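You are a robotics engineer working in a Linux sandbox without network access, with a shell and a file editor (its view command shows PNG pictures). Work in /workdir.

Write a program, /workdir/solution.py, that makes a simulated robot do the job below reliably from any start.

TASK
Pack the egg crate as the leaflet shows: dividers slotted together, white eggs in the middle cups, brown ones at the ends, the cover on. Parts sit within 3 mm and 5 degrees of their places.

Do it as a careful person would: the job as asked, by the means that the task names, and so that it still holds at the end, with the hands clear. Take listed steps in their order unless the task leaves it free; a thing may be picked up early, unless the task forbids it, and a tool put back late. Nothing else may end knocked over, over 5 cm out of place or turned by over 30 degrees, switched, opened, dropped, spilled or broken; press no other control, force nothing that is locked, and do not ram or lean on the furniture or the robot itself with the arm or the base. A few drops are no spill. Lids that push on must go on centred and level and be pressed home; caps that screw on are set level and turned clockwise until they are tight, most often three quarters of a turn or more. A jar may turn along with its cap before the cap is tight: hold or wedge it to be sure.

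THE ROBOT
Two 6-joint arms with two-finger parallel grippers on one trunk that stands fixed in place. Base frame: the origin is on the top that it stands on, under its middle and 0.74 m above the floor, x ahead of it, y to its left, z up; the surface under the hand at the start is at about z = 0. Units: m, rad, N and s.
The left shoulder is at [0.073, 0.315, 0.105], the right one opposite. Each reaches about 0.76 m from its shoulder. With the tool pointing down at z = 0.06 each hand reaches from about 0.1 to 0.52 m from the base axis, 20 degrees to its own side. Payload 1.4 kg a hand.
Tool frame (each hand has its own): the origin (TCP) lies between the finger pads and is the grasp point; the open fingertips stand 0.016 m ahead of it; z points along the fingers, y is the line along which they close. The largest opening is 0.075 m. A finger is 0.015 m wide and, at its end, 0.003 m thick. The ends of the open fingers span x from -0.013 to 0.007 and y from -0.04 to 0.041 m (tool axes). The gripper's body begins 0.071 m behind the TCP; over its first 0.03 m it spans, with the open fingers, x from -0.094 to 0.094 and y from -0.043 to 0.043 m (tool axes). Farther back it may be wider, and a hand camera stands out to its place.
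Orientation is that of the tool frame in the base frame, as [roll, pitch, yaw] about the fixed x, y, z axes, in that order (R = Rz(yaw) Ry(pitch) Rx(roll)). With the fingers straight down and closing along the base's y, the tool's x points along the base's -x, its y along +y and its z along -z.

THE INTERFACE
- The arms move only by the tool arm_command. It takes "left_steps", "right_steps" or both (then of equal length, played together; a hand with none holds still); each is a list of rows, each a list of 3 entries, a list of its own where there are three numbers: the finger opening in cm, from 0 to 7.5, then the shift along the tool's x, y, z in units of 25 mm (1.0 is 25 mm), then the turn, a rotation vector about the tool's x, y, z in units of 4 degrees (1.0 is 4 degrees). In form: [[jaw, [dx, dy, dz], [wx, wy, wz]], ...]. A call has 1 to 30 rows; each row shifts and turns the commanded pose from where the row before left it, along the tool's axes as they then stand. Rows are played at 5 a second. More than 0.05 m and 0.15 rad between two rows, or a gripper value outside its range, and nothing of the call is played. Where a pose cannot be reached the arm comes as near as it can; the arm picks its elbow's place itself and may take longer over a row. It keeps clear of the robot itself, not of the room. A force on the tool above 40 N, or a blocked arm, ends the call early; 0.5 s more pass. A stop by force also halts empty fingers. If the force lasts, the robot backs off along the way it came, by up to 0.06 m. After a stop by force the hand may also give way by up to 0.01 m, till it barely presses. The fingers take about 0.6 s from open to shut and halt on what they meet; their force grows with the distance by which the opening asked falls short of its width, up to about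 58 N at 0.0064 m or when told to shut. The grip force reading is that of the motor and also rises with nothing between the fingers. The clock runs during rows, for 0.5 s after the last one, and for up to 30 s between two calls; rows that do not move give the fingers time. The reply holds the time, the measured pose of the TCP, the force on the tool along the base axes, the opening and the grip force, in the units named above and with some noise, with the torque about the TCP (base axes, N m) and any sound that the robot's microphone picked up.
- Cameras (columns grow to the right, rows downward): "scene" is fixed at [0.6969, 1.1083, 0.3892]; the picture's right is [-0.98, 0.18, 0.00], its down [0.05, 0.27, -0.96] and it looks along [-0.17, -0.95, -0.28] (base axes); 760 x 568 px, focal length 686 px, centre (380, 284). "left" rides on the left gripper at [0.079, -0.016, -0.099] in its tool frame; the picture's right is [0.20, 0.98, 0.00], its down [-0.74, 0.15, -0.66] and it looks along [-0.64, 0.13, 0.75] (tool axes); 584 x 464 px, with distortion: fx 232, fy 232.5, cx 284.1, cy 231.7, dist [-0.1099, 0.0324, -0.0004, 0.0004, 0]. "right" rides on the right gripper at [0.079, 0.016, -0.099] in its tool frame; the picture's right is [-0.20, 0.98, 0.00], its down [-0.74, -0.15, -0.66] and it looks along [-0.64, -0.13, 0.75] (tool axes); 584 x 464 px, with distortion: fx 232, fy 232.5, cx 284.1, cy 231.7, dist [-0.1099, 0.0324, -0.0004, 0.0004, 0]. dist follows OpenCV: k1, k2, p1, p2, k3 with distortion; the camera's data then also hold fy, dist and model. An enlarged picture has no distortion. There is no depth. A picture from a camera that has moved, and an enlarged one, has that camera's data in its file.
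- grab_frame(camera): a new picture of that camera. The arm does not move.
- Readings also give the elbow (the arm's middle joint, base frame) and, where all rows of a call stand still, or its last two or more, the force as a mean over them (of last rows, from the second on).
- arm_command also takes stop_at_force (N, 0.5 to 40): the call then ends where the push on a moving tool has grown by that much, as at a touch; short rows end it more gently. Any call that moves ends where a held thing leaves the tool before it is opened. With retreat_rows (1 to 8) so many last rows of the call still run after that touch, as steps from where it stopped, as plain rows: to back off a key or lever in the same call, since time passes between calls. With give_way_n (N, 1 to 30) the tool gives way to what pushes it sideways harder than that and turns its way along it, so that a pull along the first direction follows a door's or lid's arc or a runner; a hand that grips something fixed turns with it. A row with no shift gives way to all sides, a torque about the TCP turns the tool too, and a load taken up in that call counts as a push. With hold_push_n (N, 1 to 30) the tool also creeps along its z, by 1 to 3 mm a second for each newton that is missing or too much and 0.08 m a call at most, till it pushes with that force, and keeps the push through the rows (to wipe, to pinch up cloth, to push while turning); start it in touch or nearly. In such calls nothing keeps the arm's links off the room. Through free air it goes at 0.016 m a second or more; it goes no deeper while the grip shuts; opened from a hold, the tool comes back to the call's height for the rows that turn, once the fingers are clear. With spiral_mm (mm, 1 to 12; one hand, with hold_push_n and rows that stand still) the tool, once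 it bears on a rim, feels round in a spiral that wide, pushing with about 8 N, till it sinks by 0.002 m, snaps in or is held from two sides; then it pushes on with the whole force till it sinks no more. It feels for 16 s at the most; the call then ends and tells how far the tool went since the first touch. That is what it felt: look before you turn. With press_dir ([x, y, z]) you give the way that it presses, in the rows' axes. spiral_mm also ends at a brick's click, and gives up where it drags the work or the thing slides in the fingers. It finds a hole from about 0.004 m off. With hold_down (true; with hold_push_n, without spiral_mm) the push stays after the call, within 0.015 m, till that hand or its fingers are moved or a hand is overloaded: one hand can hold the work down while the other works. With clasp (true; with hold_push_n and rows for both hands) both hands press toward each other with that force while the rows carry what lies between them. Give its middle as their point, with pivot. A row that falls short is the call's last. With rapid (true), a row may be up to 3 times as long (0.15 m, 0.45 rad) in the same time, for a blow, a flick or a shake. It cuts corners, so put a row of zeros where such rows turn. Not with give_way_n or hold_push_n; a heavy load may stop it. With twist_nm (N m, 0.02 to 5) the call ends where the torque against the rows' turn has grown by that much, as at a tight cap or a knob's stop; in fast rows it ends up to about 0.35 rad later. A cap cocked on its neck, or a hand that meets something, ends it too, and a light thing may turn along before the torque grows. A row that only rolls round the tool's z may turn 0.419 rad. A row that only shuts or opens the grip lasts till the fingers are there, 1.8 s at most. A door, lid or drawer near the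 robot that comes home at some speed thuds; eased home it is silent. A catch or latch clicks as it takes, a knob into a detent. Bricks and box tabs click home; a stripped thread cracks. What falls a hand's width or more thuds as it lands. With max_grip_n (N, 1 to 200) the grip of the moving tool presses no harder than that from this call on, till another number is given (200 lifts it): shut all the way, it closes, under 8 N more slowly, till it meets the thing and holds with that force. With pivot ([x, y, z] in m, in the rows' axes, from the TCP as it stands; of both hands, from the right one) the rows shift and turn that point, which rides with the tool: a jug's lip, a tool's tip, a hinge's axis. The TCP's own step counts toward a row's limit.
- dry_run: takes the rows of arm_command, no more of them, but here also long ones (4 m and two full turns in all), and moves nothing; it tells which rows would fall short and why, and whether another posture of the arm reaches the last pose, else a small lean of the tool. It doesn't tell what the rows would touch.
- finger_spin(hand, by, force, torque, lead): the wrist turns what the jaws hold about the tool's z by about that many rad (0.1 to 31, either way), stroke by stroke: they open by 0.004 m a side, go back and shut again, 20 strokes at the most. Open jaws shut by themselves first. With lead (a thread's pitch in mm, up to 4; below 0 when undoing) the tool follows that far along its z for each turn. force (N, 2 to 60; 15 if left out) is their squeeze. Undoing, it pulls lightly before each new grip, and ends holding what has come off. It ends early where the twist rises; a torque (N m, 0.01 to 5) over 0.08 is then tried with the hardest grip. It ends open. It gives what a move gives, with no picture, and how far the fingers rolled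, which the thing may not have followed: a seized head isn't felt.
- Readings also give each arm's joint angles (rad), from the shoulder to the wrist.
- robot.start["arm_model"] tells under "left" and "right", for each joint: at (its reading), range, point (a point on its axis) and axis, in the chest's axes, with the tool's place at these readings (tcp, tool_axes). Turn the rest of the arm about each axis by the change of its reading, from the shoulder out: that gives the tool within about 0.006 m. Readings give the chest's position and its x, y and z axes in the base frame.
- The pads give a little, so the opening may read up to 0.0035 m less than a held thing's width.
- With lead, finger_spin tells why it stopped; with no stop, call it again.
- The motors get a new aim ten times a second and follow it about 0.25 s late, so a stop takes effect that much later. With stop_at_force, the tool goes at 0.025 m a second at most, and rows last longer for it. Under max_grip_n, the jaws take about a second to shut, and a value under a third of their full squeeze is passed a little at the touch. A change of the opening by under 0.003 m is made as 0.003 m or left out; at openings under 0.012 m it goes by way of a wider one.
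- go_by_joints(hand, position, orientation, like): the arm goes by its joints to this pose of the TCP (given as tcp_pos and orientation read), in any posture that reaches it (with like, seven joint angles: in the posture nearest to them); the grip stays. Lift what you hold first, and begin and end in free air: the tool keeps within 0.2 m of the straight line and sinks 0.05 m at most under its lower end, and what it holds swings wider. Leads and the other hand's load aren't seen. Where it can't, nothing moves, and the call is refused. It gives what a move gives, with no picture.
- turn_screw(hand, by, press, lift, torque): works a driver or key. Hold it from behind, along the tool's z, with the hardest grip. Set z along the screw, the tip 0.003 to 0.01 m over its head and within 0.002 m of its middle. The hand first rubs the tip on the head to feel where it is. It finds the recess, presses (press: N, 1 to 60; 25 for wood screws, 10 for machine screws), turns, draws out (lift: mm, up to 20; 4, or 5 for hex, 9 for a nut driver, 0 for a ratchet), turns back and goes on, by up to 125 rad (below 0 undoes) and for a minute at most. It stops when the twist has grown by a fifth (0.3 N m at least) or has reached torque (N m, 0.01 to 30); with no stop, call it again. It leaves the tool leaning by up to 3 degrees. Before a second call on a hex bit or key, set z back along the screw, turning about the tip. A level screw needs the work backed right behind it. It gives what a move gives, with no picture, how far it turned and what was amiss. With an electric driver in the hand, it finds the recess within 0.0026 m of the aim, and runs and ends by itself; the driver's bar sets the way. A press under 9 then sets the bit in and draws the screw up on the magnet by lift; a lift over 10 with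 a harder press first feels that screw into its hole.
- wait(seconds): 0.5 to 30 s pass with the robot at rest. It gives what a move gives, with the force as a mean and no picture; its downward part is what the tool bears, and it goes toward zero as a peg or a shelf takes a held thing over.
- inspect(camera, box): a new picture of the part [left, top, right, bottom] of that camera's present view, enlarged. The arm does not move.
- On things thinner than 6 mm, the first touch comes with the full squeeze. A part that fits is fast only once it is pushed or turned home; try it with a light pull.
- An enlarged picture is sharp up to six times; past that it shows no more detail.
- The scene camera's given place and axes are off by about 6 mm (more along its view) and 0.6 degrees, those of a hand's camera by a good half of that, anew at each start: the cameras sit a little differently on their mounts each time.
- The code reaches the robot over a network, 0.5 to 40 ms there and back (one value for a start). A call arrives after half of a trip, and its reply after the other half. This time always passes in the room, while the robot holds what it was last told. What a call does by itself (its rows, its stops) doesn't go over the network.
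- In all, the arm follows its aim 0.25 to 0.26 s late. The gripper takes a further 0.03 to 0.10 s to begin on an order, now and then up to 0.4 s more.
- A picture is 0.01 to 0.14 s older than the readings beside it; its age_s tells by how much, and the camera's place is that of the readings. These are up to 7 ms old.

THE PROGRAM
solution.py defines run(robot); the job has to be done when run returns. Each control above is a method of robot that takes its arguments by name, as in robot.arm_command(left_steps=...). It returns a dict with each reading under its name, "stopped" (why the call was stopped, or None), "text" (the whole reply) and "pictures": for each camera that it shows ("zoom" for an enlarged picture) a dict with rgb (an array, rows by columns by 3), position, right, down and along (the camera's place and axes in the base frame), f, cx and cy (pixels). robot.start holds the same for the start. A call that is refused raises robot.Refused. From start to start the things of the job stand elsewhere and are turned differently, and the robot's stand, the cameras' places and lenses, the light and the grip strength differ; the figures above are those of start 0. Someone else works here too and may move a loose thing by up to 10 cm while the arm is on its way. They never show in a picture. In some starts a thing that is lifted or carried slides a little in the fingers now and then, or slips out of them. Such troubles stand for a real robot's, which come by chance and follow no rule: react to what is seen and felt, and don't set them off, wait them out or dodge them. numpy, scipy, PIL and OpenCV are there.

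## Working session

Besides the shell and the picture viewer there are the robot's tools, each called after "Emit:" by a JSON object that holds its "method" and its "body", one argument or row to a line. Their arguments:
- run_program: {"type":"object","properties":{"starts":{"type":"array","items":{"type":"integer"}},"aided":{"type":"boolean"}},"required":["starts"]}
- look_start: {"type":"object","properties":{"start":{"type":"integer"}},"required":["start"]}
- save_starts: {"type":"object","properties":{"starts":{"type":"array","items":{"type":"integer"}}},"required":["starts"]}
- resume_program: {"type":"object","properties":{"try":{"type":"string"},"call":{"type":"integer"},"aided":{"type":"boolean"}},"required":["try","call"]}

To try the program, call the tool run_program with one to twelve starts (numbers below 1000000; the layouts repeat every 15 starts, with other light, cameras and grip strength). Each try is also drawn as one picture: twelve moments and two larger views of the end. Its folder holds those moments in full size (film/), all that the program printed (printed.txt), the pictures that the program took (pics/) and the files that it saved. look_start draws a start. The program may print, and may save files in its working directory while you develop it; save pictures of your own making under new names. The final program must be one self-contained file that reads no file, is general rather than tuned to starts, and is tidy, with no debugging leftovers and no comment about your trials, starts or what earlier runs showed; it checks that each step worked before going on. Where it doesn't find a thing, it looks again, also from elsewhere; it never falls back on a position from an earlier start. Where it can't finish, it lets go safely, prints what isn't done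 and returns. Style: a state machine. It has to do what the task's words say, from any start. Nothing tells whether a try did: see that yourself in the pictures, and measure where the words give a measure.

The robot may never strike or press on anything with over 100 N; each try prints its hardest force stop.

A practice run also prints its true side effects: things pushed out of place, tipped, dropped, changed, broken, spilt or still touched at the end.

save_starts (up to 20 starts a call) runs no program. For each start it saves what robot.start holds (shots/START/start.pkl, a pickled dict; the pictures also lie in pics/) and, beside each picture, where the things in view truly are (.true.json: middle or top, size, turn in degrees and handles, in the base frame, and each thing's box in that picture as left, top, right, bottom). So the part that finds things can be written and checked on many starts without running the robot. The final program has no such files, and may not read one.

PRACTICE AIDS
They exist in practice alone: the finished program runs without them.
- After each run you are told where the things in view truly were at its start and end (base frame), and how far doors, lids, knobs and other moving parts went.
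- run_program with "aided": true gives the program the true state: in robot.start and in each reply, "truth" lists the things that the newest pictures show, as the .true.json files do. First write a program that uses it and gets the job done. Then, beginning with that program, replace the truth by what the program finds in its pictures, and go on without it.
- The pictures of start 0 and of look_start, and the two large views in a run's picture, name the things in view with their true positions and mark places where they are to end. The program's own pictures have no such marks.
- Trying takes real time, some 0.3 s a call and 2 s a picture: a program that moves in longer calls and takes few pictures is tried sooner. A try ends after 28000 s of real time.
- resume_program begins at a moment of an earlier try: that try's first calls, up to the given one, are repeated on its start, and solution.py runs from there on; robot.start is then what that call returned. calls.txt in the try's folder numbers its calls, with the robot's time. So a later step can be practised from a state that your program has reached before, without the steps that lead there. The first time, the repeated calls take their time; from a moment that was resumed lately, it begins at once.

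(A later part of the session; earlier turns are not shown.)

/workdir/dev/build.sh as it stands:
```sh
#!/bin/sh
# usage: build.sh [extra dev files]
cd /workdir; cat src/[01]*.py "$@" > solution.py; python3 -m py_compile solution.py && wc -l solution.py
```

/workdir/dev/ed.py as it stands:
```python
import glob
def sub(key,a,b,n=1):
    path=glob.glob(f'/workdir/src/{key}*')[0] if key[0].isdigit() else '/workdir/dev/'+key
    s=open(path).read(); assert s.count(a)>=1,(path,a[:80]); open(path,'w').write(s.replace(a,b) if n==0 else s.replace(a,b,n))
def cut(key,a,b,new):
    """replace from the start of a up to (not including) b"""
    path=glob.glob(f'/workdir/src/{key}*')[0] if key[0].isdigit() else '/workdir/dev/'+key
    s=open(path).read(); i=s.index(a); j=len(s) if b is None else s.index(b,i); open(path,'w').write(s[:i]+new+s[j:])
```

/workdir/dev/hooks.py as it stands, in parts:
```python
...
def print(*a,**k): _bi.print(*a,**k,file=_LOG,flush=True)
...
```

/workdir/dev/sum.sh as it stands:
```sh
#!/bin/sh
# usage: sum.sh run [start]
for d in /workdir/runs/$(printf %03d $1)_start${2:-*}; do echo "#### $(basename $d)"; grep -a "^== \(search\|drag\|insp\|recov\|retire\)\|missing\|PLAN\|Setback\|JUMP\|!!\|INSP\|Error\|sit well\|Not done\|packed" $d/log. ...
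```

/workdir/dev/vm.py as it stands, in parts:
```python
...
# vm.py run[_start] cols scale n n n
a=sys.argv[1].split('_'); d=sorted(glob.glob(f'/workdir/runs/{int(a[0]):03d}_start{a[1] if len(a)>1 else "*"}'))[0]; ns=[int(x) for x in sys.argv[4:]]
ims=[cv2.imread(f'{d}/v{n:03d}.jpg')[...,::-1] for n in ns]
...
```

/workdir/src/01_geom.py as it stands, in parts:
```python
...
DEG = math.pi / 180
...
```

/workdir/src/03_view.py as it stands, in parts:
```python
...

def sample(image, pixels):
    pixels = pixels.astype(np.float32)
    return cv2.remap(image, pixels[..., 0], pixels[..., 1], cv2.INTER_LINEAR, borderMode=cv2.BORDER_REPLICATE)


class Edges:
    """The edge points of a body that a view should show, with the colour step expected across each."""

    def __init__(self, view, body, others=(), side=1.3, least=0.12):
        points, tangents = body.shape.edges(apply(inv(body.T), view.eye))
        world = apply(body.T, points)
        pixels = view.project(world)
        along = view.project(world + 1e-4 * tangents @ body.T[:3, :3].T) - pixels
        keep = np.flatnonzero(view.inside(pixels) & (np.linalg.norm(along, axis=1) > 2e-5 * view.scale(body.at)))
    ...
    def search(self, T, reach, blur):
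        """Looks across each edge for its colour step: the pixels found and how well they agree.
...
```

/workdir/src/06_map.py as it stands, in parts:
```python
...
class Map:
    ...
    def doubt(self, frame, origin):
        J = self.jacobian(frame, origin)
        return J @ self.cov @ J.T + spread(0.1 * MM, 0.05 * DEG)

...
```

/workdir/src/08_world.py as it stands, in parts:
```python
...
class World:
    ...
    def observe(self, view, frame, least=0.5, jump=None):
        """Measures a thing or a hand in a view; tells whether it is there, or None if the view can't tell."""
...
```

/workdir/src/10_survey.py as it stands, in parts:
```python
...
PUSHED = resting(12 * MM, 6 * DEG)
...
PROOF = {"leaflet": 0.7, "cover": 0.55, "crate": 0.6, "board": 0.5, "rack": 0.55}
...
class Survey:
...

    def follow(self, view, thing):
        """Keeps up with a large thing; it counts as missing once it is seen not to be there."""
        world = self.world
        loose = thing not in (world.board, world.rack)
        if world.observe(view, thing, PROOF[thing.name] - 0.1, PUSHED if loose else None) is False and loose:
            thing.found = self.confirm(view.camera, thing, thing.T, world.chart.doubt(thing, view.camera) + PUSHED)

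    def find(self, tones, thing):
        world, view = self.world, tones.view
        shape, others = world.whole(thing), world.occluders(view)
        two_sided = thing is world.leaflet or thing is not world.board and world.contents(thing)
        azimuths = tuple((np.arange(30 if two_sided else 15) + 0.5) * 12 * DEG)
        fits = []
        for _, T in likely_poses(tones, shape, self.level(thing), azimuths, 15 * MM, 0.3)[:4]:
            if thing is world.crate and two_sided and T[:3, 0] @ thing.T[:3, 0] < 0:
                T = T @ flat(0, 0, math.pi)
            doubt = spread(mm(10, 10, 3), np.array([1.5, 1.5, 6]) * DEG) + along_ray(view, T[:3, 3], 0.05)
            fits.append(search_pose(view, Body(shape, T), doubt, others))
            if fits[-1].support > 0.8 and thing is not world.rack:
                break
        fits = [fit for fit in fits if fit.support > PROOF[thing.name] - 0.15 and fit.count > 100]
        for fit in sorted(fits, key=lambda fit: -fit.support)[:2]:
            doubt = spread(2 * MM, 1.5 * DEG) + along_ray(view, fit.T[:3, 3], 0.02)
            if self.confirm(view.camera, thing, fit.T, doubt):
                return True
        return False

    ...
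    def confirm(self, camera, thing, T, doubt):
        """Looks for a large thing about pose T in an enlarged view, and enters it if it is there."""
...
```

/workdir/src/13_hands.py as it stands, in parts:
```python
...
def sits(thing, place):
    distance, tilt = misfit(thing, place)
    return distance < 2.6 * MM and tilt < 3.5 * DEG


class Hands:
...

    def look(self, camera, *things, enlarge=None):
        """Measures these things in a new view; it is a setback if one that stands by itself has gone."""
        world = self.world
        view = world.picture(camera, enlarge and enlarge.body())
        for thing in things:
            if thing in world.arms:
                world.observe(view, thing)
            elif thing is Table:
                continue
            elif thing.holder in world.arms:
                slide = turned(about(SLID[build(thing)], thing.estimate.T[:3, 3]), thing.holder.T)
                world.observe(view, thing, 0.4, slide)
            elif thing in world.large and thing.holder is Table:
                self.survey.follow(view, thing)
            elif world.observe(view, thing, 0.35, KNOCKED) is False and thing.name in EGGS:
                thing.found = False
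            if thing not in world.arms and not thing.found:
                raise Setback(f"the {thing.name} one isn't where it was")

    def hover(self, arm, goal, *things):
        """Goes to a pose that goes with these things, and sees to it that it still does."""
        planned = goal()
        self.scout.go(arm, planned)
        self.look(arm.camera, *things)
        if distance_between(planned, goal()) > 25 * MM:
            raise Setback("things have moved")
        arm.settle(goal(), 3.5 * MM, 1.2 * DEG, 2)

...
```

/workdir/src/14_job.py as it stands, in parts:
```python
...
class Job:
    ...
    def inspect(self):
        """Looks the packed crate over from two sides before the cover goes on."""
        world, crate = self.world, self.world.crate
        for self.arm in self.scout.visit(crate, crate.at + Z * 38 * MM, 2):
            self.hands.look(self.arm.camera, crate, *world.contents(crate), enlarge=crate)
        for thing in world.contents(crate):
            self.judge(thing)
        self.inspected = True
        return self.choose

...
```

```bash
cd /workdir; python3 - <<'E'
exec(open('/workdir/dev/ed.py').read())
cut('03','def sample(','class Edges','''def sample(image, pixels):
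    """The image's values at a table of pixels."""
    parts = np.array_split(pixels.astype(np.float32), len(pixels) // 30000 + 1)
    return np.concatenate([cv2.remap(image, part, None, cv2.INTER_LINEAR, borderMode=cv2.BORDER_REPLICATE) for part in parts])


''')
E
mkdir -p bak; cp -r src bak/src_020; dev/sum.sh 20 0; grep -a "grip (0" runs/020_start0/log.txt | tr -s ' ' | tr '\n' ';'; awk '/== drag/{f=1} f' runs/020_start0/log.txt | grep -v "^     [a-z]" | cut -c1-130 | head -90
```

```text
#### 020_start0
== search call None cpu 0
 missing [] leaf 18/0 cove 10/0 crat 13/0 long 11/0 b16 w16 b16 b15 w17 b16
 PLAN left long at [623 389 5] BY_EDGE cost 2 tilt 35 -> long [420 212 11]
 PLAN left short at [586 432 5] BY_EDGE cost 2 tilt 20 -> short [398 249 11]
 PLAN left short at [554 464 5] BY_EDGE cost 2 tilt 20 -> short [431 199 11]
 PLAN left white at [302 32 37] BY_SHELL cost 1 tilt 10 -> white [389 207 40]
 PLAN left white at [135 -22 37] BY_SHELL cost 1 tilt 10 -> white [438 241 40]
 PLAN left brown at [243 89 37] BY_SHELL cost 0 tilt 10 -> brown [354 259 41 ]
 PLAN left brown at [188 34 38] BY_SHELL cost 1 tilt 10 -> brown [404 292 40 ]
 PLAN left brown at [242 -20 38] BY_SHELL cost 1 tilt 10 -> brown [419 159 41 ]
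 PLAN left brown at [187 -75 38] BY_SHELL cost 1 tilt 10 -> brown [469 192 40]
== inspect call 231 cpu 51
 INSP long (0 -0 -0 | -0 -0 -179.79) TRUE d[-1 1 -0] tilt 0 (est 0.2)
 INSP short (-0 0 0 | -0 -1 179.89) TRUE d[-2 1 -0] tilt 0 (est 0.8)
 INSP short (-0 0 -0 | 0 -1 179.73) TRUE d[-2 0 -0] tilt 0 (est 1.2)
 INSP brown (0 0 -0 | 2 1 135.00) TRUE d[-2 0 -0] tilt 1 (est 2.0)
 INSP white (-0 0 0 | -0 1 135.02) TRUE d[-1 0 0] tilt 1 (est 1.2)
 INSP brown (0 -0 -0 | 0 -0 150.01) TRUE d[-2 1 -0] tilt 0 (est 0.6)
 INSP brown (-0 0 -0 | -0 0 149.98) TRUE d[-2 1 -0] tilt 1 (est 0.4)
 INSP white (-0 0 -0 | -2 0 164.97) TRUE d[-2 0 -0] tilt 2 (est 1.7)
 INSP brown (-0 0 -0 | -4 0 164.97) TRUE d[-1 1 -0] tilt 3 (est 3.4)
== drag call 235 cpu 57
 PLAN left cover at [716 191 0 ] BY_END cost 4 tilt 45 -> spot [310 480 0]
 PLAN left cover at [310 480 0] BY_HANDLE cost 0 tilt 15 -> cover [411 225 10]
Setback: the left arm stopped: stopped in row 8 (left hand): the held thing left the tool; the commanded pose is now the
== recover call 284 cpu 66
== search call 284 cpu 66
 missing [] leaf 5/0 cove 543/-9 crat 3/0 long 270/78 shor 263/-11 shor 279/-12 b201 w195 b257 b187 w248 b246
 PLAN left cover at [310 474 -0] BY_HANDLE cost 1 tilt 10 -> cover [412 226 10 ]
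Setback: the crate one isn't where it was.
== recover call 304 cpu 74
== search call 304 cpu 74
 missing [] leaf 3/0 cove 355/38 crat 4/0 long 270/78 shor 263/-11 shor 279/-12 b201 w195 b257 b186 w248 b246
Setback: the crate one isn't where it was.
== recover call 314 cpu 84
== search call 314 cpu 84
 missing [] leaf 3/0 cove 533/79 crat 4/0 long 272/78 shor 264/-12 shor 280/-12 b200 w194 b256 b185 w247 b244
== retire call 334 cpu 101
The crate is packed.
 grip (0, 200) -> 3.1 58.4; grip (0.012,) -> 12.1 0.0; grip (0, 200) -> 3.1 57.9; grip (0.012,) -> 12.1 0.0; grip (0, 200) -> 3.1 58.3; grip (0.012,) -> 12.1 0.1; grip (0, 14) -> 41.8 13.4; grip (0.052000000000000005,) -> 51.8 0.1; grip (0, 14) -> 41.5 12.5; grip (0.052000000000000005,) -> 52.4 0.1; grip (0, 14) -> 41.6 14.3; grip (0.052000000000000005,) -> 51.6 0.0; grip (0, 14) -> 41.3 12.5; grip (0.052000000000000005,) -> 52.3 0.1; grip (0, 14) -> 41.5 10.9; grip (0.052000000000000005,) -> 52.4 0.1; grip (0, 14) -> 41.5 11.2; grip (0.052000000000000005,) -> 52.4 0.1; grip (0, 200) -> 5.5 58.1; grip (0.026000000000000002,) -> 25.4 0.1; grip (0, 200) -> 15.6 57.8; grip (0, 200) -> 15.6 58.6; grip (0.04,) -> 39.6 0.0;== drag call 235 cpu 57
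   see v55 left cover: s0.75 n266 (5.2 3.8 3.2 | 0.50 -0.77 0.18)
   see v56 left cover: s0.79 n181 (-0.8 -1.1 0.1 | 0.14 -0.02 0.21)
   see v57 left cover: s0.78 n266 (12.5 8.0 -0.5 | -0.05 -0.16 9.56)
== choose call 249 cpu 59
   see v58 left crate: s0.84 n251 (-1.3 -0.2 -2.8 | 0.03 0.02 -0.18)
   see v58 left rack: s0.77 n92 (-0.0 -0.2 -0.6 | -0.09 -0.03 0.00)
   see v59 left crate: s0.89 n327 (0.1 4.1 -1.8 | 0.71 0.22 0.25)
   see v59 left rack: s0.77 n75 (0.4 -0.5 -0.3 | -0.11 -0.11 -0.05)
   PLAN left cover at [716.8  191.58   0.  ] BY_END cost 4.14 tilt 45 -> spot [310. 480.   0.]
== take call 254 cpu 62
   see v60 left left: s0.86 n159 (-0.3 -0.1 0.2 | -0.02 0.05 0.08)
   see v60 left cover: s0.72 n230 (3.3 -1.4 0.2 | 0.09 -0.54 0.34)
   see v61 left cover: s0.78 n151 (-1.2 -0.4 1.1 | 0.05 0.23 0.10)
      grip (0, 200) -> 5.5 58.1
    cover TRUE d[-2.83  2.94 -0.47] tilt 2 (est 2.0)
== put call 264 cpu 63
   see v62 left cover: s0.86 n169 (0.2 0.3 0.0 | 0.34 0.03 -0.02)
   see v63 left cover: s0.80 n158 (-0.0 0.0 -0.2 | 0.14 -0.03 0.04)
      steer z 9.0 miss (0.3 -0.4 -5.4 | -0.02 0.06 0.04) drop 6.5 Fz -1.5
      steer z 3.1 miss (0.3 0.0 -1.9 | 0.04 0.06 0.00) drop 6.5 Fz 1.0
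      grip (0.026000000000000002,) -> 25.4 0.1
   see v64 left cover: s0.77 n239 (2.3 5.8 -2.7 | 2.89 -0.31 -0.31)
    cover TRUE d[-1.75  9.08 -0.87] tilt 0 (est 0.1)
== choose call 276 cpu 64
   PLAN left cover at [310.25 480.12   0.03] BY_HANDLE cost 0.82 tilt 15 -> cover [411.63 225.18  10.89]
== take call 276 cpu 64
   see v65 left left: s0.79 n123 (0.0 0.2 -0.0 | -0.07 -0.03 -0.01)
   see v65 left cover: s0.80 n410 (0.6 -8.6 -1.5 | -0.62 0.28 -0.20)
   see v66 left cover: s0.81 n421 (-1.0 1.1 0.2 | 0.04 -0.06 0.09)
      grip (0, 200) -> 15.6 57.8
Setback: the left arm stopped: stopped in row 8 (left hand): the held thing left the tool; the commanded pose is now the measured 
== recover call 284 cpu 66
== search call 284 cpu 66
   see v67 left left: s0.91 n64 (0.0 -0.1 0.9 | -0.04 -0.02 -0.02)
   see v67 left rack: s0.96 n129 (0.8 6.7 1.1 | 0.30 -0.26 0.51)
   see v67 left board: s0.00 n0 (0.0 0.0 -0.0 | 0.01 -0.00 0.00)
   see v67 left crate: s0.00 n0 (0.0 0.0 -0.0 | 0.01 -0.00 0.00)
   see v67 left leaflet: s0.00 n0 (0.1 0.1 -0.0 | 0.01 -0.00 0.00)
   missing [] leaf 5/0.2 cove 543/-9.5 crat 3/0.2 long 270/78.4 shor 263/-11.9 shor 279/-12.1 b201 w195 b257 b187 w248 b246
== choose call 286 cpu 68
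   PLAN left cover at [310.08 474.66  -0.03] BY_HANDLE cost 1.02 tilt 10 -> cover [412.43 226.2   10.9 ]
== take call 286 cpu 68
   see v69 left left: s0.89 n135 (-0.0 0.2 -0.0 | 0.05 0.02 -0.03)
   see v69 left cover: s0.78 n388 (-0.1 0.5 -0.1 | -0.28 -0.12 -0.01)
   see v70 left cover: s0.81 n382 (-0.1 0.4 0.0 | -0.11 0.12 0.00)
      grip (0, 200) -> 15.6 58.6
    cover TRUE d[-1.45  4.82  0.38] tilt 1 (est 0.5)
== put call 296 cpu 68
   see v71 left crate: s0.86 n222 (5.7 -0.3 -1.9 | -0.04 -1.06 -0.16)
   see v71 left cover: s0.83 n376 (0.0 0.1 0.0 | 0.09 -0.23 0.06)
   see v72 scene crate: s0.92 n151 (0.4 1.6 0.7 | 0.01 0.04 0.02)
   see v72 scene cover: s0.69 n357 (-0.1 1.4 1.5 | -0.04 0.52 -0.14)
   see v73 left crate: s0.47 n100 (0.4 1.4 0.4 | 0.57 0.13 0.17)
   see v73 left crate wide: s0.49 n103 (0.4 1.4 0.4 | 0.60 0.16 0.19)
Setback: the crate one isn't where it was.
== recover call 304 cpu 74
== search call 304 cpu 74
   see v75 left rack: s0.96 n93 (-0.2 0.4 0.4 | -0.05 -0.15 0.14)
   see v75 left board: s0.91 n240 (2.0 3.0 2.4 | -0.11 0.08 0.12)
   see v75 left leaflet: s1.00 n104 (0.7 4.2 -0.3 | 0.10 0.08 0.23)
   missing [] leaf 3/0.4 cove 355/38.0 crat 4/0.3 long 270/78.5 shor 263/-11.8 shor 279/-12.0 b201 w195 b257 b186 w248 b246
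== choose call 306 cpu 80
== put call 306 cpu 80
   see v77 left crate: s0.90 n233 (0.3 0.5 0.3 | -0.12 0.00 -0.01)
   see v77 left cover: s0.81 n368 (0.1 0.0 -0.1 | 0.00 -0.16 -0.04)
   see v78 scene crate: s0.90 n143 (0.6 0.5 0.2 | -0.05 0.10 -0.09)
   see v78 scene cover: s0.67 n349 (0.1 -0.6 0.6 | 0.04 0.09 -0.33)
   see v79 left crate: s0.48 n113 (0.1 -0.5 0.7 | 0.17 -0.15 -0.05)
   see v79 left crate wide: s0.49 n114 (0.1 -0.5 0.7 | 0.20 -0.19 -0.06)
Setback: the crate one isn't where it was.
== recover call 314 cpu 84
== search call 314 cpu 84
   see v81 left rack: s0.95 n104 (0.9 -1.0 0.4 | -0.08 -0.22 -0.13)
   see v81 left board: s0.92 n243 (0.7 1.3 2.3 | -0.10 0.10 0.05)
   see v81 left leaflet: s1.00 n105 (0.1 1.8 -0.6 | 0.10 0.06 0.12)
   see v84 scene rack: s0.92 n254 (-0.2 -0.1 0.2 | -0.10 0.01 0.01)
   see v84 scene board: s0.84 n155 (-0.0 0.0 0.7 | -0.08 0.16 -0.05)
   see v84 scene leaflet: s0.96 n189 (-0.2 -0.6 0.1 | 0.12 0.02 0.01)
   see v85 left rack: s0.68 n85 (-2.3 -2.4 -5.0 | -0.09 0.59 -0.28)
   see v85 left board: s0.95 n202 (-0.0 1.1 1.8 | -0.03 0.07 -0.00)
   see v85 left leaflet: s0.97 n169 (0.1 -1.3 -3.6 | 0.36 0.38 -0.15)
   missing [] leaf 3/0.4 cove 533/79.0 crat 4/0.2 long 272/78.4 shor 264/-12.0 shor 280/-12.1 b200 w194 b256 b185 w247 b244
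== choose call 322 cpu 95
== put call 322 cpu 95
   see v87 left crate: s0.88 n218 (7.3 3.0 -1.2 | -0.04 -1.28 0.38)
   see v87 left cover: s0.81 n364 (0.1 0.1 -0.1 | 0.00 -0.08 -0.02)
   see v88 scene crate: s0.92 n135 (1.7 1.1 0.2 | -0.04 0.06 0.14)
   see v88 scene cover: s0.70 n361 (0.5 0.3 1.6 | 0.07 0.22 0.12)
   see v89 left crate: s0.56 n130 (-0.1 -0.1 0.0 | 0.21 -0.20 0.09)
```

```bash
cd /workdir; python3 - <<'E'
exec(open('/workdir/dev/ed.py').read())
cut('10','    def follow(','    def find(','''    def follow(self, view, thing, dim=False):
        """Keeps up with a large thing; it counts as missing once it is seen not to be there.
        Less of it has to show where it is `dim`, in the shadow of the hand."""
        world = self.world
        loose = thing not in (world.board, world.rack)
        if world.observe(view, thing, PROOF[thing.name] - (0.3 if dim else 0.1), PUSHED if loose else None) is False and loose:
            thing.found = self.confirm(view.camera, thing, thing.T, world.chart.doubt(thing, view.camera) + PUSHED)

''')
sub('13','def look(self, camera, *things, enlarge=None):','def look(self, camera, *things, enlarge=None, dim=True):')
sub('13','self.survey.follow(view, thing)','self.survey.follow(view, thing, dim)')
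sub('13','''        self.look(arm.camera, *things)
''','''        self.look(arm.camera, *things, dim=False)
''')
sub('13','tilt < 3.5 * DEG','tilt < 3.2 * DEG')
sub('14','enlarge=crate)','enlarge=crate, dim=False)')
E
sed -i 's/ | sed .*| cut/ | sed "s\/\\[ *\/[\/g; s\/  *\/ \/g" | cut/' dev/sum.sh; cat > dev/sum.py <<'E'
import sys,glob,re
# sum.py run [start] [-v]: short account of runs
a=[x for x in sys.argv[1:] if x!='-v']; V='-v' in sys.argv
for d in sorted(glob.glob(f'/workdir/runs/{int(a[0]):03d}_start{a[1] if len(a)>1 else "*"}'),key=lambda d:int(d.split('start')[1])):
    print('####',d.split('/')[-1]); L=open(d+'/log.txt').read().split('\n'); out=[]; insp=[]; steer=0; call=0
    for l in L:
        if l.startswith('=='):
            call=l.split()[3]
            if steer>4: out.append(f'<{steer} pecks>')
            steer=0
            if insp: out.append('INSP '+' '.join(insp)); insp=[]
            if l.split()[1] in('drag','search') and call!='None': out.append(f'{l.split()[1].upper()}@{call}')
        elif 'steer' in l: steer+=1
        elif 'PLAN' in l:
            m=re.match(r' *PLAN (\w+) (\w+) at \[(.*?)\] (\w+) cost (\S+) tilt (\S+) -> (\w+) \[(.*?)\]',l); p=m[3].split(); q=m[8].split()
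            odd=m[4] not in('BY_EDGE','BY_SHELL') or m[7] in('egg','spot') or m[2] in('brown','white') and abs(float(p[2])-38)>2.5
            out.append(f'{m[1][0].upper()}:{m[2]}/{m[6]}'+(f'({m[4][3:]} {float(p[0]):.0f},{float(p[1]):.0f},{float(p[2]):.0f}->{m[7]} {float(q[0]):.0f},{float(q[1]):.0f})' if odd else ''))
        elif 'INSP' in l:
            m=re.search(r'INSP (\w+).*tilt (\S+) \(est (\S+)\)',l)
            if m: insp.append(f'{m[1][0]}{m[2]}/{m[3]}')
        elif 'missing' in l: out.append('['+l.strip()[8:(200 if V or call=='None' else 8+l.strip()[8:].index(']')+1)]+']')
        elif 'JUMP' in l: out.append('J:'+l.split()[1])
        elif re.search(r'Setback|!!|Error|sit well|Not done|packed',l): out.append(f'\n  *{call} {l.strip()[:110]}*')
    print(' '.join(out))
E
dev/build.sh dev/hooks.py dev/job.py
```

```text
2233 solution.py
```

Emit:
{"method": "run_program", "body": {
  "starts": [3,6,8,9],
  "aided": true
}}

```text
start 3: the program ran to its end; ended at 4521 s after 1762 calls; force stops 1, the hardest at 40 N; side effects: none; picture: runs/021_start3/film.png
truly, at the start (base frame, m): egg crate middle [0.463, 0.164, 0.014], turned 70.0 degrees; long divider middle [0.583, 0.435, 0.019], turned -135.0 degrees; short divider middle [0.52, 0.499, 0.019], turned -135.0 degrees; short divider middle [0.552, 0.467, 0.019], turned -135.0 degrees; brown hen egg middle [0.211, 0.015, 0.038], turned -135.0 degrees; white hen egg middle [0.267, 0.07, 0.038], turned -135.0 degrees; brown hen egg middle [0.03, -0.159, 0.021], turned -45.0 degrees; brown hen egg middle [0.211, 0.125, 0.038], turned -135.0 degrees; white hen egg middle [0.101, 0.015, 0.038], turned -135.0 degrees; brown hen egg middle [0.156, 0.07, 0.038], turned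 -135.0 degrees; crate cover middle [0.803, 0.331, 0.047], turned 13.0 degrees; leaflet middle [0.544, -0.077, 0.133], turned -135.0 degrees
truly, at the end (base frame, m): egg crate middle [0.463, 0.164, 0.014], turned 70.0 degrees; long divider middle [0.464, 0.167, 0.032], turned -111.0 degrees; short divider middle [0.52, 0.499, 0.019], turned -135.0 degrees; short divider middle [0.552, 0.467, 0.019], turned -135.0 degrees; brown hen egg middle [0.211, 0.015, 0.038], turned -135.0 degrees; white hen egg middle [0.267, 0.07, 0.038], turned -135.0 degrees; brown hen egg middle [0.03, -0.159, 0.021], turned -45.0 degrees; brown hen egg middle [0.211, 0.125, 0.038], turned -135.0 degrees; white hen egg middle [0.101, 0.015, 0.038], turned -135.0 degrees; brown hen egg middle [0.156, 0.07, 0.038], turned -135.0 degrees; crate cover middle [0.803, 0.331, 0.047], turned 13.0 degrees
setbacks 26 reseats 0 open ['long', 'short', 'short', 'brown', 'brown', 'white', 'white', 'brown', 'brown', 'cover'] calls 1762 cpu 845

start 6: the program ran to its end; ended at 139 s after 77 calls; force stops 0; side effects: none; picture: runs/021_start6/film.png
truly, at the start (base frame, m): egg crate middle [0.451, 0.149, 0.014], turned 54.0 degrees; long divider middle [0.583, 0.435, 0.019], turned -135.0 degrees; short divider middle [0.52, 0.499, 0.019], turned -135.0 degrees; short divider middle [0.552, 0.467, 0.019], turned -135.0 degrees; brown hen egg middle [0.211, 0.015, 0.038], turned -135.0 degrees; white hen egg middle [0.267, 0.07, 0.038], turned -135.0 degrees; brown hen egg middle [0.156, -0.04, 0.038], turned -135.0 degrees; brown hen egg middle [0.264, 0.327, 0.028], turned 132.0 degrees; white hen egg middle [0.101, 0.015, 0.038], turned -135.0 degrees;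 brown hen egg middle [0.156, 0.07, 0.038], turned -135.0 degrees; crate cover middle [0.735, 0.329, 0.047], turned -61.0 degrees; leaflet middle [0.507, -0.114, 0.133], turned -133.0 degrees
truly, at the end (base frame, m): egg crate middle [0.451, 0.149, 0.014], turned 54.0 degrees; long divider middle [0.583, 0.435, 0.019], turned -135.0 degrees; short divider middle [0.52, 0.499, 0.019], turned -135.0 degrees; short divider middle [0.439, 0.133, 0.024], turned -128.0 degrees; brown hen egg middle [0.211, 0.015, 0.038], turned -135.0 degrees; white hen egg middle [0.267, 0.07, 0.038], turned -135.0 degrees; brown hen egg middle [0.156, -0.04, 0.038], turned -135.0 degrees; brown hen egg middle [0.264, 0.327, 0.028], turned 132.0 degrees; white hen egg middle [0.101, 0.015, 0.038], turned -135.0 degrees; brown hen egg middle [0.156, 0.07, 0.038], turned -135.0 degrees; crate cover middle [0.735, 0.329, 0.047], turned -61.0 degrees
setbacks 26 reseats 1 open ['long', 'short', 'short', 'brown', 'brown', 'white', 'white', 'brown', 'brown', 'cover'] calls 77 cpu 24

start 8: the program ran to its end; ended at 606 s after 396 calls; force stops 0; side effects: ec short0 is still touched; picture: runs/021_start8/film.png
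truly, at the start (base frame, m): egg crate middle [0.277, 0.104, 0.014], turned 13.0 degrees; long divider middle [0.305, 0.32, 0.019], turned -90.0 degrees; short divider middle [0.215, 0.32, 0.019], turned -90.0 degrees; short divider middle [0.26, 0.32, 0.019], turned -90.0 degrees; brown hen egg middle [0.499, -0.245, 0.022], turned 99.0 degrees; white hen egg middle [0.339, -0.162, 0.038], turned -90.0 degrees; brown hen egg middle [0.251, -0.388, 0.021], turned -92.0 degrees; brown hen egg middle [0.261, -0.162, 0.038], turned -90.0 degrees; white hen egg middle [0.261, -0.318, 0.038], turned -90.0 degrees; brown hen egg middle [0.261, -0.24, 0.038], turned -90.0 degrees; crate cover middle [0.465, 0.387, 0.047], turned 133.0 degrees; leaflet middle [0.618, -0.171, 0.133], turned -93.0 degrees
truly, at the end (base frame, m): egg crate middle [0.281, 0.105, 0.014], turned 10.0 degrees; long divider middle [0.281, 0.105, 0.024], turned 10.0 degrees; short divider middle [0.189, 0.173, 0.16], turned -44.0 degrees; short divider middle [0.251, 0.1, 0.024], turned -79.0 degrees; brown hen egg middle [0.499, -0.245, 0.022], turned 99.0 degrees; white hen egg middle [0.339, -0.162, 0.038], turned -90.0 degrees; brown hen egg middle [0.251, -0.388, 0.021], turned -92.0 degrees; brown hen egg middle [0.261, -0.162, 0.038], turned -90.0 degrees; white hen egg middle [0.261, -0.318, 0.038], turned -90.0 degrees; brown hen egg middle [0.261, -0.24, 0.038], turned -90.0 degrees; crate cover middle [0.472, 0.312, 0.047], turned 136.0 degrees; leaflet middle [0.618, -0.171, 0.133], turned -93.0 degrees
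setbacks 26 reseats 0 open ['short', 'brown', 'brown', 'white', 'white', 'brown', 'brown', 'cover'] calls 396 cpu 52

start 9: the program ran to its end; ended at 151 s after 73 calls; force stops 0; side effects: none; picture: runs/021_start9/film.png
truly, at the start (base frame, m): egg crate middle [0.428, 0.185, 0.014], turned -59.0 degrees; long divider middle [0.583, 0.364, 0.019], turned -135.0 degrees; short divider middle [0.52, 0.428, 0.019], turned -135.0 degrees; short divider middle [0.552, 0.396, 0.019], turned -135.0 degrees; brown hen egg middle [0.211, -0.056, 0.038], turned -135.0 degrees; white hen egg middle [0.267, -0.001, 0.038], turned -135.0 degrees; brown hen egg middle [0.156, -0.111, 0.038], turned -135.0 degrees; brown hen egg middle [0.332, 0.161, 0.023], turned -90.0 degrees; white hen egg middle [0.101, -0.056, 0.038], turned -135.0 degrees; brown hen egg middle [0.156, -0.001, 0.038], turned -135.0 degrees; crate cover middle [0.734, 0.197, 0.047], turned 47.0 degrees; leaflet middle [0.527, -0.087, 0.133], turned -136.0 degrees
truly, at the end (base frame, m): egg crate middle [0.428, 0.185, 0.014], turned -59.0 degrees; long divider middle [0.583, 0.364, 0.019], turned -135.0 degrees; short divider middle [0.52, 0.428, 0.019], turned -135.0 degrees; short divider middle [0.552, 0.396, 0.019], turned -135.0 degrees; brown hen egg middle [0.211, -0.056, 0.038], turned -135.0 degrees; white hen egg middle [0.267, -0.001, 0.038], turned -135.0 degrees; brown hen egg middle [0.156, -0.111, 0.038], turned -135.0 degrees; brown hen egg middle [0.332, 0.161, 0.023], turned -90.0 degrees; white hen egg middle [0.101, -0.056, 0.038], turned -135.0 degrees; brown hen egg middle [0.156, -0.001, 0.038], turned -135.0 degrees; crate cover middle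 [0.734, 0.197, 0.047], turned 47.0 degrees; leaflet middle [0.527, -0.087, 0.133], turned -136.0 degrees
setbacks 26 reseats 0 open ['long', 'short', 'short', 'brown', 'brown', 'white', 'white', 'brown', 'brown', 'cover'] calls 73 cpu 35
```

```bash
cd /workdir; python3 dev/sum.py 21
```

```text
#### 021_start3
[[] leaf 8/0.1 cove 9/0.4 crat 8/-0.2 long 9/-0.0 b9 b9 w9 w8 b9 b11(tilt 84/84 h44)] L:long/25 J:long 
  *25 Setback: the left arm stopped: stopped in row 1 (left hand): the force on the tool passed its limit at 40 N (t* <22 pecks> SEARCH@58 [['long']] 
  *126 Setback: no long one can be brought to its place.* SEARCH@126 [['long']] 
  *194 Setback: no long one can be brought to its place.* SEARCH@194 [['long']] 
  *262 Setback: no long one can be brought to its place.* SEARCH@262 [['long']] 
  *330 Setback: no long one can be brought to its place.* SEARCH@330 [['long']] 
  *399 Setback: no long one can be brought to its place.* SEARCH@399 [['long']] 
  *467 Setback: no long one can be brought to its place.* SEARCH@467 J:cover [['long']] 
  *535 Setback: no long one can be brought to its place.* SEARCH@535 [['long']] 
  *604 Setback: no long one can be brought to its place.* SEARCH@604 [['long']] 
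  *672 Setback: no long one can be brought to its place.* SEARCH@672 [['long']] 
  *740 Setback: no long one can be brought to its place.* SEARCH@740 J:cover [['long']] 
  *808 Setback: no long one can be brought to its place.* SEARCH@808 [['long']] 
  *877 Setback: no long one can be brought to its place.* SEARCH@877 [['long']] 
  *945 Setback: no long one can be brought to its place.* SEARCH@945 [['long']] 
  *1013 Setback: no long one can be brought to its place.* SEARCH@1013 [['long']] 
  *1081 Setback: no long one can be brought to its place.* SEARCH@1081 [['long']] 
  *1149 Setback: no long one can be brought to its place.* SEARCH@1149 [['long']] 
  *1217 Setback: no long one can be brought to its place.* SEARCH@1217 [['long']] 
  *1285 Setback: no long one can be brought to its place.* SEARCH@1285 J:cover [['long']] 
  *1353 Setback: no long one can be brought to its place.* SEARCH@1353 [['long']] 
  *1421 Setback: no long one can be brought to its place.* SEARCH@1421 [['long']] 
  *1489 Setback: no long one can be brought to its place.* SEARCH@1489 J:cover [['long']] 
  *1557 Setback: no long one can be brought to its place.* SEARCH@1557 [['long']] 
  *1625 Setback: no long one can be brought to its place.* SEARCH@1625 [['long']] 
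  *1693 Setback: no long one can be brought to its place.* SEARCH@1693 [['long']] 
  *1761 Setback: no long one can be brought to its place.* 
  *1761 Not done: long, short, short, brown, brown, white, white, brown, brown, cover not in place.*
#### 021_start6
[[] leaf 10/-0.2 cove 10/0.3 crat 10/-0.3 long 10/-0.1 w10 b9 b10 w10 b9 b11(tilt 0/0 h-48)] L:long/20 J:long 
  *21 Setback: things have moved.* L:long/33 J:long J:crate J:long 
  *36 Setback: things have moved.* J:long 
  *39 The long one doesn't sit well.* <13 pecks> R:long/30 J:crate 
  *59 Setback: things have moved.* L:long/5 J:crate J:long 
  *63 Setback: things have moved.* L:long/6 J:crate J:long 
  *68 Setback: things have moved.* L:long/12 J:crate 
  *72 Setback: things have moved.* 
  *76 Setback: no long one can be brought to its place.* 
  *76 Setback: no long one can be brought to its place.* 
  *76 Setback: no long one can be brought to its place.* 
  *76 Setback: no long one can be brought to its place.* 
  *76 Setback: no long one can be brought to its place.* 
  *76 Setback: no long one can be brought to its place.* 
  *76 Setback: no long one can be brought to its place.* 
  *76 Setback: no long one can be brought to its place.* 
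  *76 Setback: no long one can be brought to its place.* 
  *76 Setback: no long one can be brought to its place.* 
  *76 Setback: no long one can be brought to its place.* 
  *76 Setback: no long one can be brought to its place.* 
  *76 Setback: no long one can be brought to its place.* 
  *76 Setback: no long one can be brought to its place.* 
  *76 Setback: no long one can be brought to its place.* 
  *76 Setback: no long one can be brought to its place.* 
  *76 Setback: no long one can be brought to its place.* 
  *76 Setback: no long one can be brought to its place.* 
  *76 Setback: no long one can be brought to its place.* 
  *76 Setback: no long one can be brought to its place.* 
  *76 Not done: long, short, short, brown, brown, white, white, brown, brown, cover not in place.*
#### 021_start8
[[] leaf 1/0.2 cove 2/0.2 crat 2/0.1 long 2/0.0 e77 b1 w1 b1 w1 b6(tilt 86/84 h-43) b6(tilt 96/101 h-170)] L:long/5 
  *12 Setback: the grip on the long one failed.* L:long/5 
  *24 Setback: the grip on the long one failed.* L:long/9 
  *37 Setback: the grip on the long one failed.* L:long/10 J:long J:long J:long <33 pecks> L:short/10 
  *115 Setback: the grip on the short one failed.* L:short/10 
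  *125 Setback: the grip on the short one failed.* L:short/5 
  *135 Setback: the grip on the short one failed.* L:short/2 
  *146 Setback: the grip on the short one failed.* L:short/9 
  *157 Setback: the grip on the short one failed.* L:short/20 
  *168 Setback: the grip on the short one failed.* L:short/10 
  *179 Setback: the grip on the short one failed.* L:short/5 
  *188 Setback: the grip on the short one failed.* L:short/10 
  *199 Setback: the grip on the short one failed.* L:short/15 
  *209 Setback: the grip on the short one failed.* L:short/20 
  *222 Setback: the grip on the short one failed.* L:short/15 
  *232 Setback: the grip on the short one failed.* L:short/14 
  *245 Setback: the grip on the short one failed.* L:short/20 L:short/5 
  *275 Setback: the grip on the short one failed.* L:short/5 
  *287 Setback: the grip on the short one failed.* L:short/21 
  *297 Setback: the grip on the short one failed.* L:short/5 
  *307 Setback: the grip on the short one failed.* L:short/11 
  *317 Setback: the grip on the short one failed.* L:short/10 J:short 
  *336 Setback: the short one doesn't go in.* <43 pecks> 
  *394 Setback: there is no way to put the short one down.* 
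  *395 Setback: there is no way to put the short one down.* 
  *395 Setback: there is no way to put the short one down.* 
  *395 Setback: there is no way to put the short one down.* 
  *395 Not done: short, brown, brown, white, white, brown, brown, cover not in place.*
#### 021_start9
[[] leaf 18/-1.8 cove 25/-2.0 crat 19/-1.1 long 26/-1.0 b12 w10 w13 b12 b10 b18(tilt 109/113 h-154)] L:long/25 J:long 
  *69 Setback: things have moved.* 
  *72 Setback: no long one can be brought to its place.* 
  *72 Setback: no long one can be brought to its place.* 
  *72 Setback: no long one can be brought to its place.* 
  *72 Setback: no long one can be brought to its place.* 
  *72 Setback: no long one can be brought to its place.* 
  *72 Setback: no long one can be brought to its place.* 
  *72 Setback: no long one can be brought to its place.* 
  *72 Setback: no long one can be brought to its place.* 
  *72 Setback: no long one can be brought to its place.* 
  *72 Setback: no long one can be brought to its place.* 
  *72 Setback: no long one can be brought to its place.* 
  *72 Setback: no long one can be brought to its place.* 
  *72 Setback: no long one can be brought to its place.* 
  *72 Setback: no long one can be brought to its place.* 
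  *72 Setback: no long one can be brought to its place.* 
  *72 Setback: no long one can be brought to its place.* 
  *72 Setback: no long one can be brought to its place.* 
  *72 Setback: no long one can be brought to its place.* 
  *72 Setback: no long one can be brought to its place.* 
  *72 Setback: no long one can be brought to its place.* 
  *72 Setback: no long one can be brought to its place.* 
  *72 Setback: no long one can be brought to its place.* 
  *72 Setback: no long one can be brought to its place.* 
  *72 Setback: no long one can be brought to its place.* 
  *72 Setback: no long one can be brought to its place.* 
  *72 Not done: long, short, short, brown, brown, white, white, brown, brown, cover not in place.*
```

```bash
cd /workdir; for s in 3 6 9; do echo "### $s"; awk '/== take/{f=1} f' runs/021_start$s/log.txt | grep -v "^     [a-z]" | cut -c1-130 | head -26; done; echo "### 8"; grep -a "grip (0," runs/021_start8/log.txt | awk '{printf "%s ", $5}'; echo;  grep -a "grip (0," runs/021_start[369]/log.txt | awk '{printf "%s ", $6}'
```

```text
### 3
== take call 16 cpu 12
   see v14 left left: s0.90 n165 (0.0 -0.2 0.3 | 0.07 0.03 0.29)
   see v14 left rack: s0.81 n155 (-7.8 5.1 0.7 | 0.29 1.79 0.53)
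   see v14 left long: s0.57 n236 (-0.6 -0.1 0.3 | 0.55 0.66 0.27)
   see v15 left rack: s0.69 n98 (0.1 -1.0 -1.0 | 0.67 0.20 -0.04)
   see v15 left long: s0.60 n234 (0.2 -0.6 0.3 | 0.20 -0.01 -0.24)
      grip (0, 200) -> 3.1 58.3
    long TRUE d[ 5.74  2.47 -0.31] tilt 0 (est 0.4)
== put call 25 cpu 13
   see v16 left crate: s0.95 n531 (-4.6 6.4 0.9 | 1.20 0.91 -0.10)
   see v16 left long: s0.45 n66 (0.4 2.1 -2.2 | -1.78 0.85 0.21)
   see v16 left long wide: s0.44 n71 (-2.0 -1.1 -2.2 | -3.51 2.86 1.26)
   see v17 left crate: s0.95 n544 (1.3 1.4 0.2 | -0.01 -0.05 0.15)
   see v17 left long: s0.35 n52 (-0.3 0.4 -1.1 | -0.42 0.42 0.18)
   see v17 left long wide: s0.47 n80 (-2.4 -4.5 -1.1 | -3.17 1.92 0.99)
   JUMP long
      steer z 33.2 miss (1.6 2.0 -11.3 | 1.49 -0.84 -0.39) drop 4.0 Fz 0.8
      steer z 31.6 miss (1.0 1.8 -10.5 | 0.99 -0.59 -0.14) drop 5.0 Fz 0.8
      steer z 30.4 miss (0.6 1.3 -9.9 | 0.45 -0.39 -0.17) drop 6.3 Fz 1.7
      steer z 30.6 miss (0.2 1.5 -10.0 | 0.47 -0.05 0.01) drop 8.5 Fz 3.3
      steer z 30.9 miss (0.1 1.4 -10.2 | 0.34 0.03 0.07) drop 10.8 Fz 4.7
      steer z 30.7 miss (0.1 1.1 -10.0 | 0.39 0.23 0.02) drop 10.8 Fz 4.7
      steer z 21.2 miss (0.5 -0.8 -5.3 | -0.34 -0.27 0.00) drop 10.8 Fz 0.4
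      steer z 16.5 miss (-0.0 -0.6 -3.0 | -0.25 -0.05 0.03) drop 13.8 Fz 4.2
      steer z 16.0 miss (0.0 -0.5 -2.7 | -0.13 0.23 -0.00) drop 15.3 Fz 6.6
      steer z 15.9 miss (-0.0 -0.3 -2.7 | -0.13 0.23 -0.05) drop -2.1 Fz 6.4
### 6
== take call 21 cpu 13
   see v16 left left: s0.75 n134 (-0.2 0.1 -0.1 | 0.13 0.13 -0.02)
   see v16 left rack: s0.11 n20 (15.4 -1.6 7.0 | 4.40 -1.52 -0.80)
   see v16 left long: s0.18 n37 (17.1 1.6 9.6 | 1.29 0.55 0.60)
   see v16 left long wide: s0.36 n123 (-10.6 21.9 14.7 | -14.93 -2.84 6.09)
   JUMP long
Setback: things have moved.
== recover call 23 cpu 14
== choose call 24 cpu 14
   PLAN left long at [565.5  450.38  16.01] BY_EDGE cost 2.35 tilt 33 -> long [438.79 154.33  10.45]
== take call 24 cpu 14
   see v17 left left: s0.81 n143 (0.3 0.1 -0.3 | -0.08 -0.00 0.10)
   see v17 left rack: s0.02 n4 (-6.7 9.2 -0.3 | -0.10 -0.21 2.38)
   see v17 left long: s0.16 n60 (-2.2 5.9 -0.2 | 2.37 -0.94 -1.26)
   see v17 left long wide: s0.31 n119 (-6.9 10.2 -8.5 | 19.86 2.31 -8.51)
   see v18 left rack: s0.08 n12 (-9.8 2.0 1.5 | -0.06 0.21 1.24)
   see v18 left long: s0.44 n142 (3.8 17.2 -16.3 | 1.22 -1.53 -2.34)
   see v18 left long wide: s0.37 n104 (-3.5 17.6 -13.5 | 2.39 17.42 -1.65)
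   JUMP long
      grip (0, 200) -> 3.4 51.3
    long TRUE d[-21.17  29.87  54.49] tilt 0 (est 16.3)
== put call 36 cpu 15
   see v19 left crate: s0.11 n43 (12.9 -6.7 -7.8 | -2.10 -0.23 0.35)
   see v19 left crate wide: s0.96 n331 (7.7 -40.5 -6.4 | -6.96 -1.72 -0.05)
   JUMP crate
   see v19 left long: s0.38 n61 (1.1 3.0 -0.5 | 1.61 0.25 1.60)
### 9
== take call 69 cpu 34
   see v42 left left: s0.81 n128 (-0.0 -0.2 -0.0 | 0.02 0.05 0.30)
   see v42 left rack: s0.03 n6 (-6.6 9.3 6.0 | 0.85 1.69 -2.55)
   see v42 left long: s0.11 n49 (-7.6 8.0 2.1 | 3.58 3.58 -0.57)
   see v42 left long wide: s0.37 n117 (-21.8 19.3 -4.9 | -16.43 22.39 7.66)
   JUMP long
Setback: things have moved.
== recover call 71 cpu 35
== choose call 72 cpu 35
Setback: no long one can be brought to its place.
== recover call 72 cpu 35
== choose call 72 cpu 35
Setback: no long one can be brought to its place.
== recover call 72 cpu 35
== choose call 72 cpu 35
Setback: no long one can be brought to its place.
== recover call 72 cpu 35
== choose call 72 cpu 35
Setback: no long one can be brought to its place.
== recover call 72 cpu 35
== choose call 72 cpu 35
Setback: no long one can be brought to its place.
== recover call 72 cpu 35
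== choose call 72 cpu 35
Setback: no long one can be brought to its place.
== recover call 72 cpu 35
### 8
21.8 21.4 21.4 3.1 21.8 21.8 21.8 21.8 21.8 21.8 21.8 21.8 21.8 21.8 21.8 21.8 21.8 3.1 21.8 21.8 21.8 21.8 21.8 3.4 
3.1 3.4 
```

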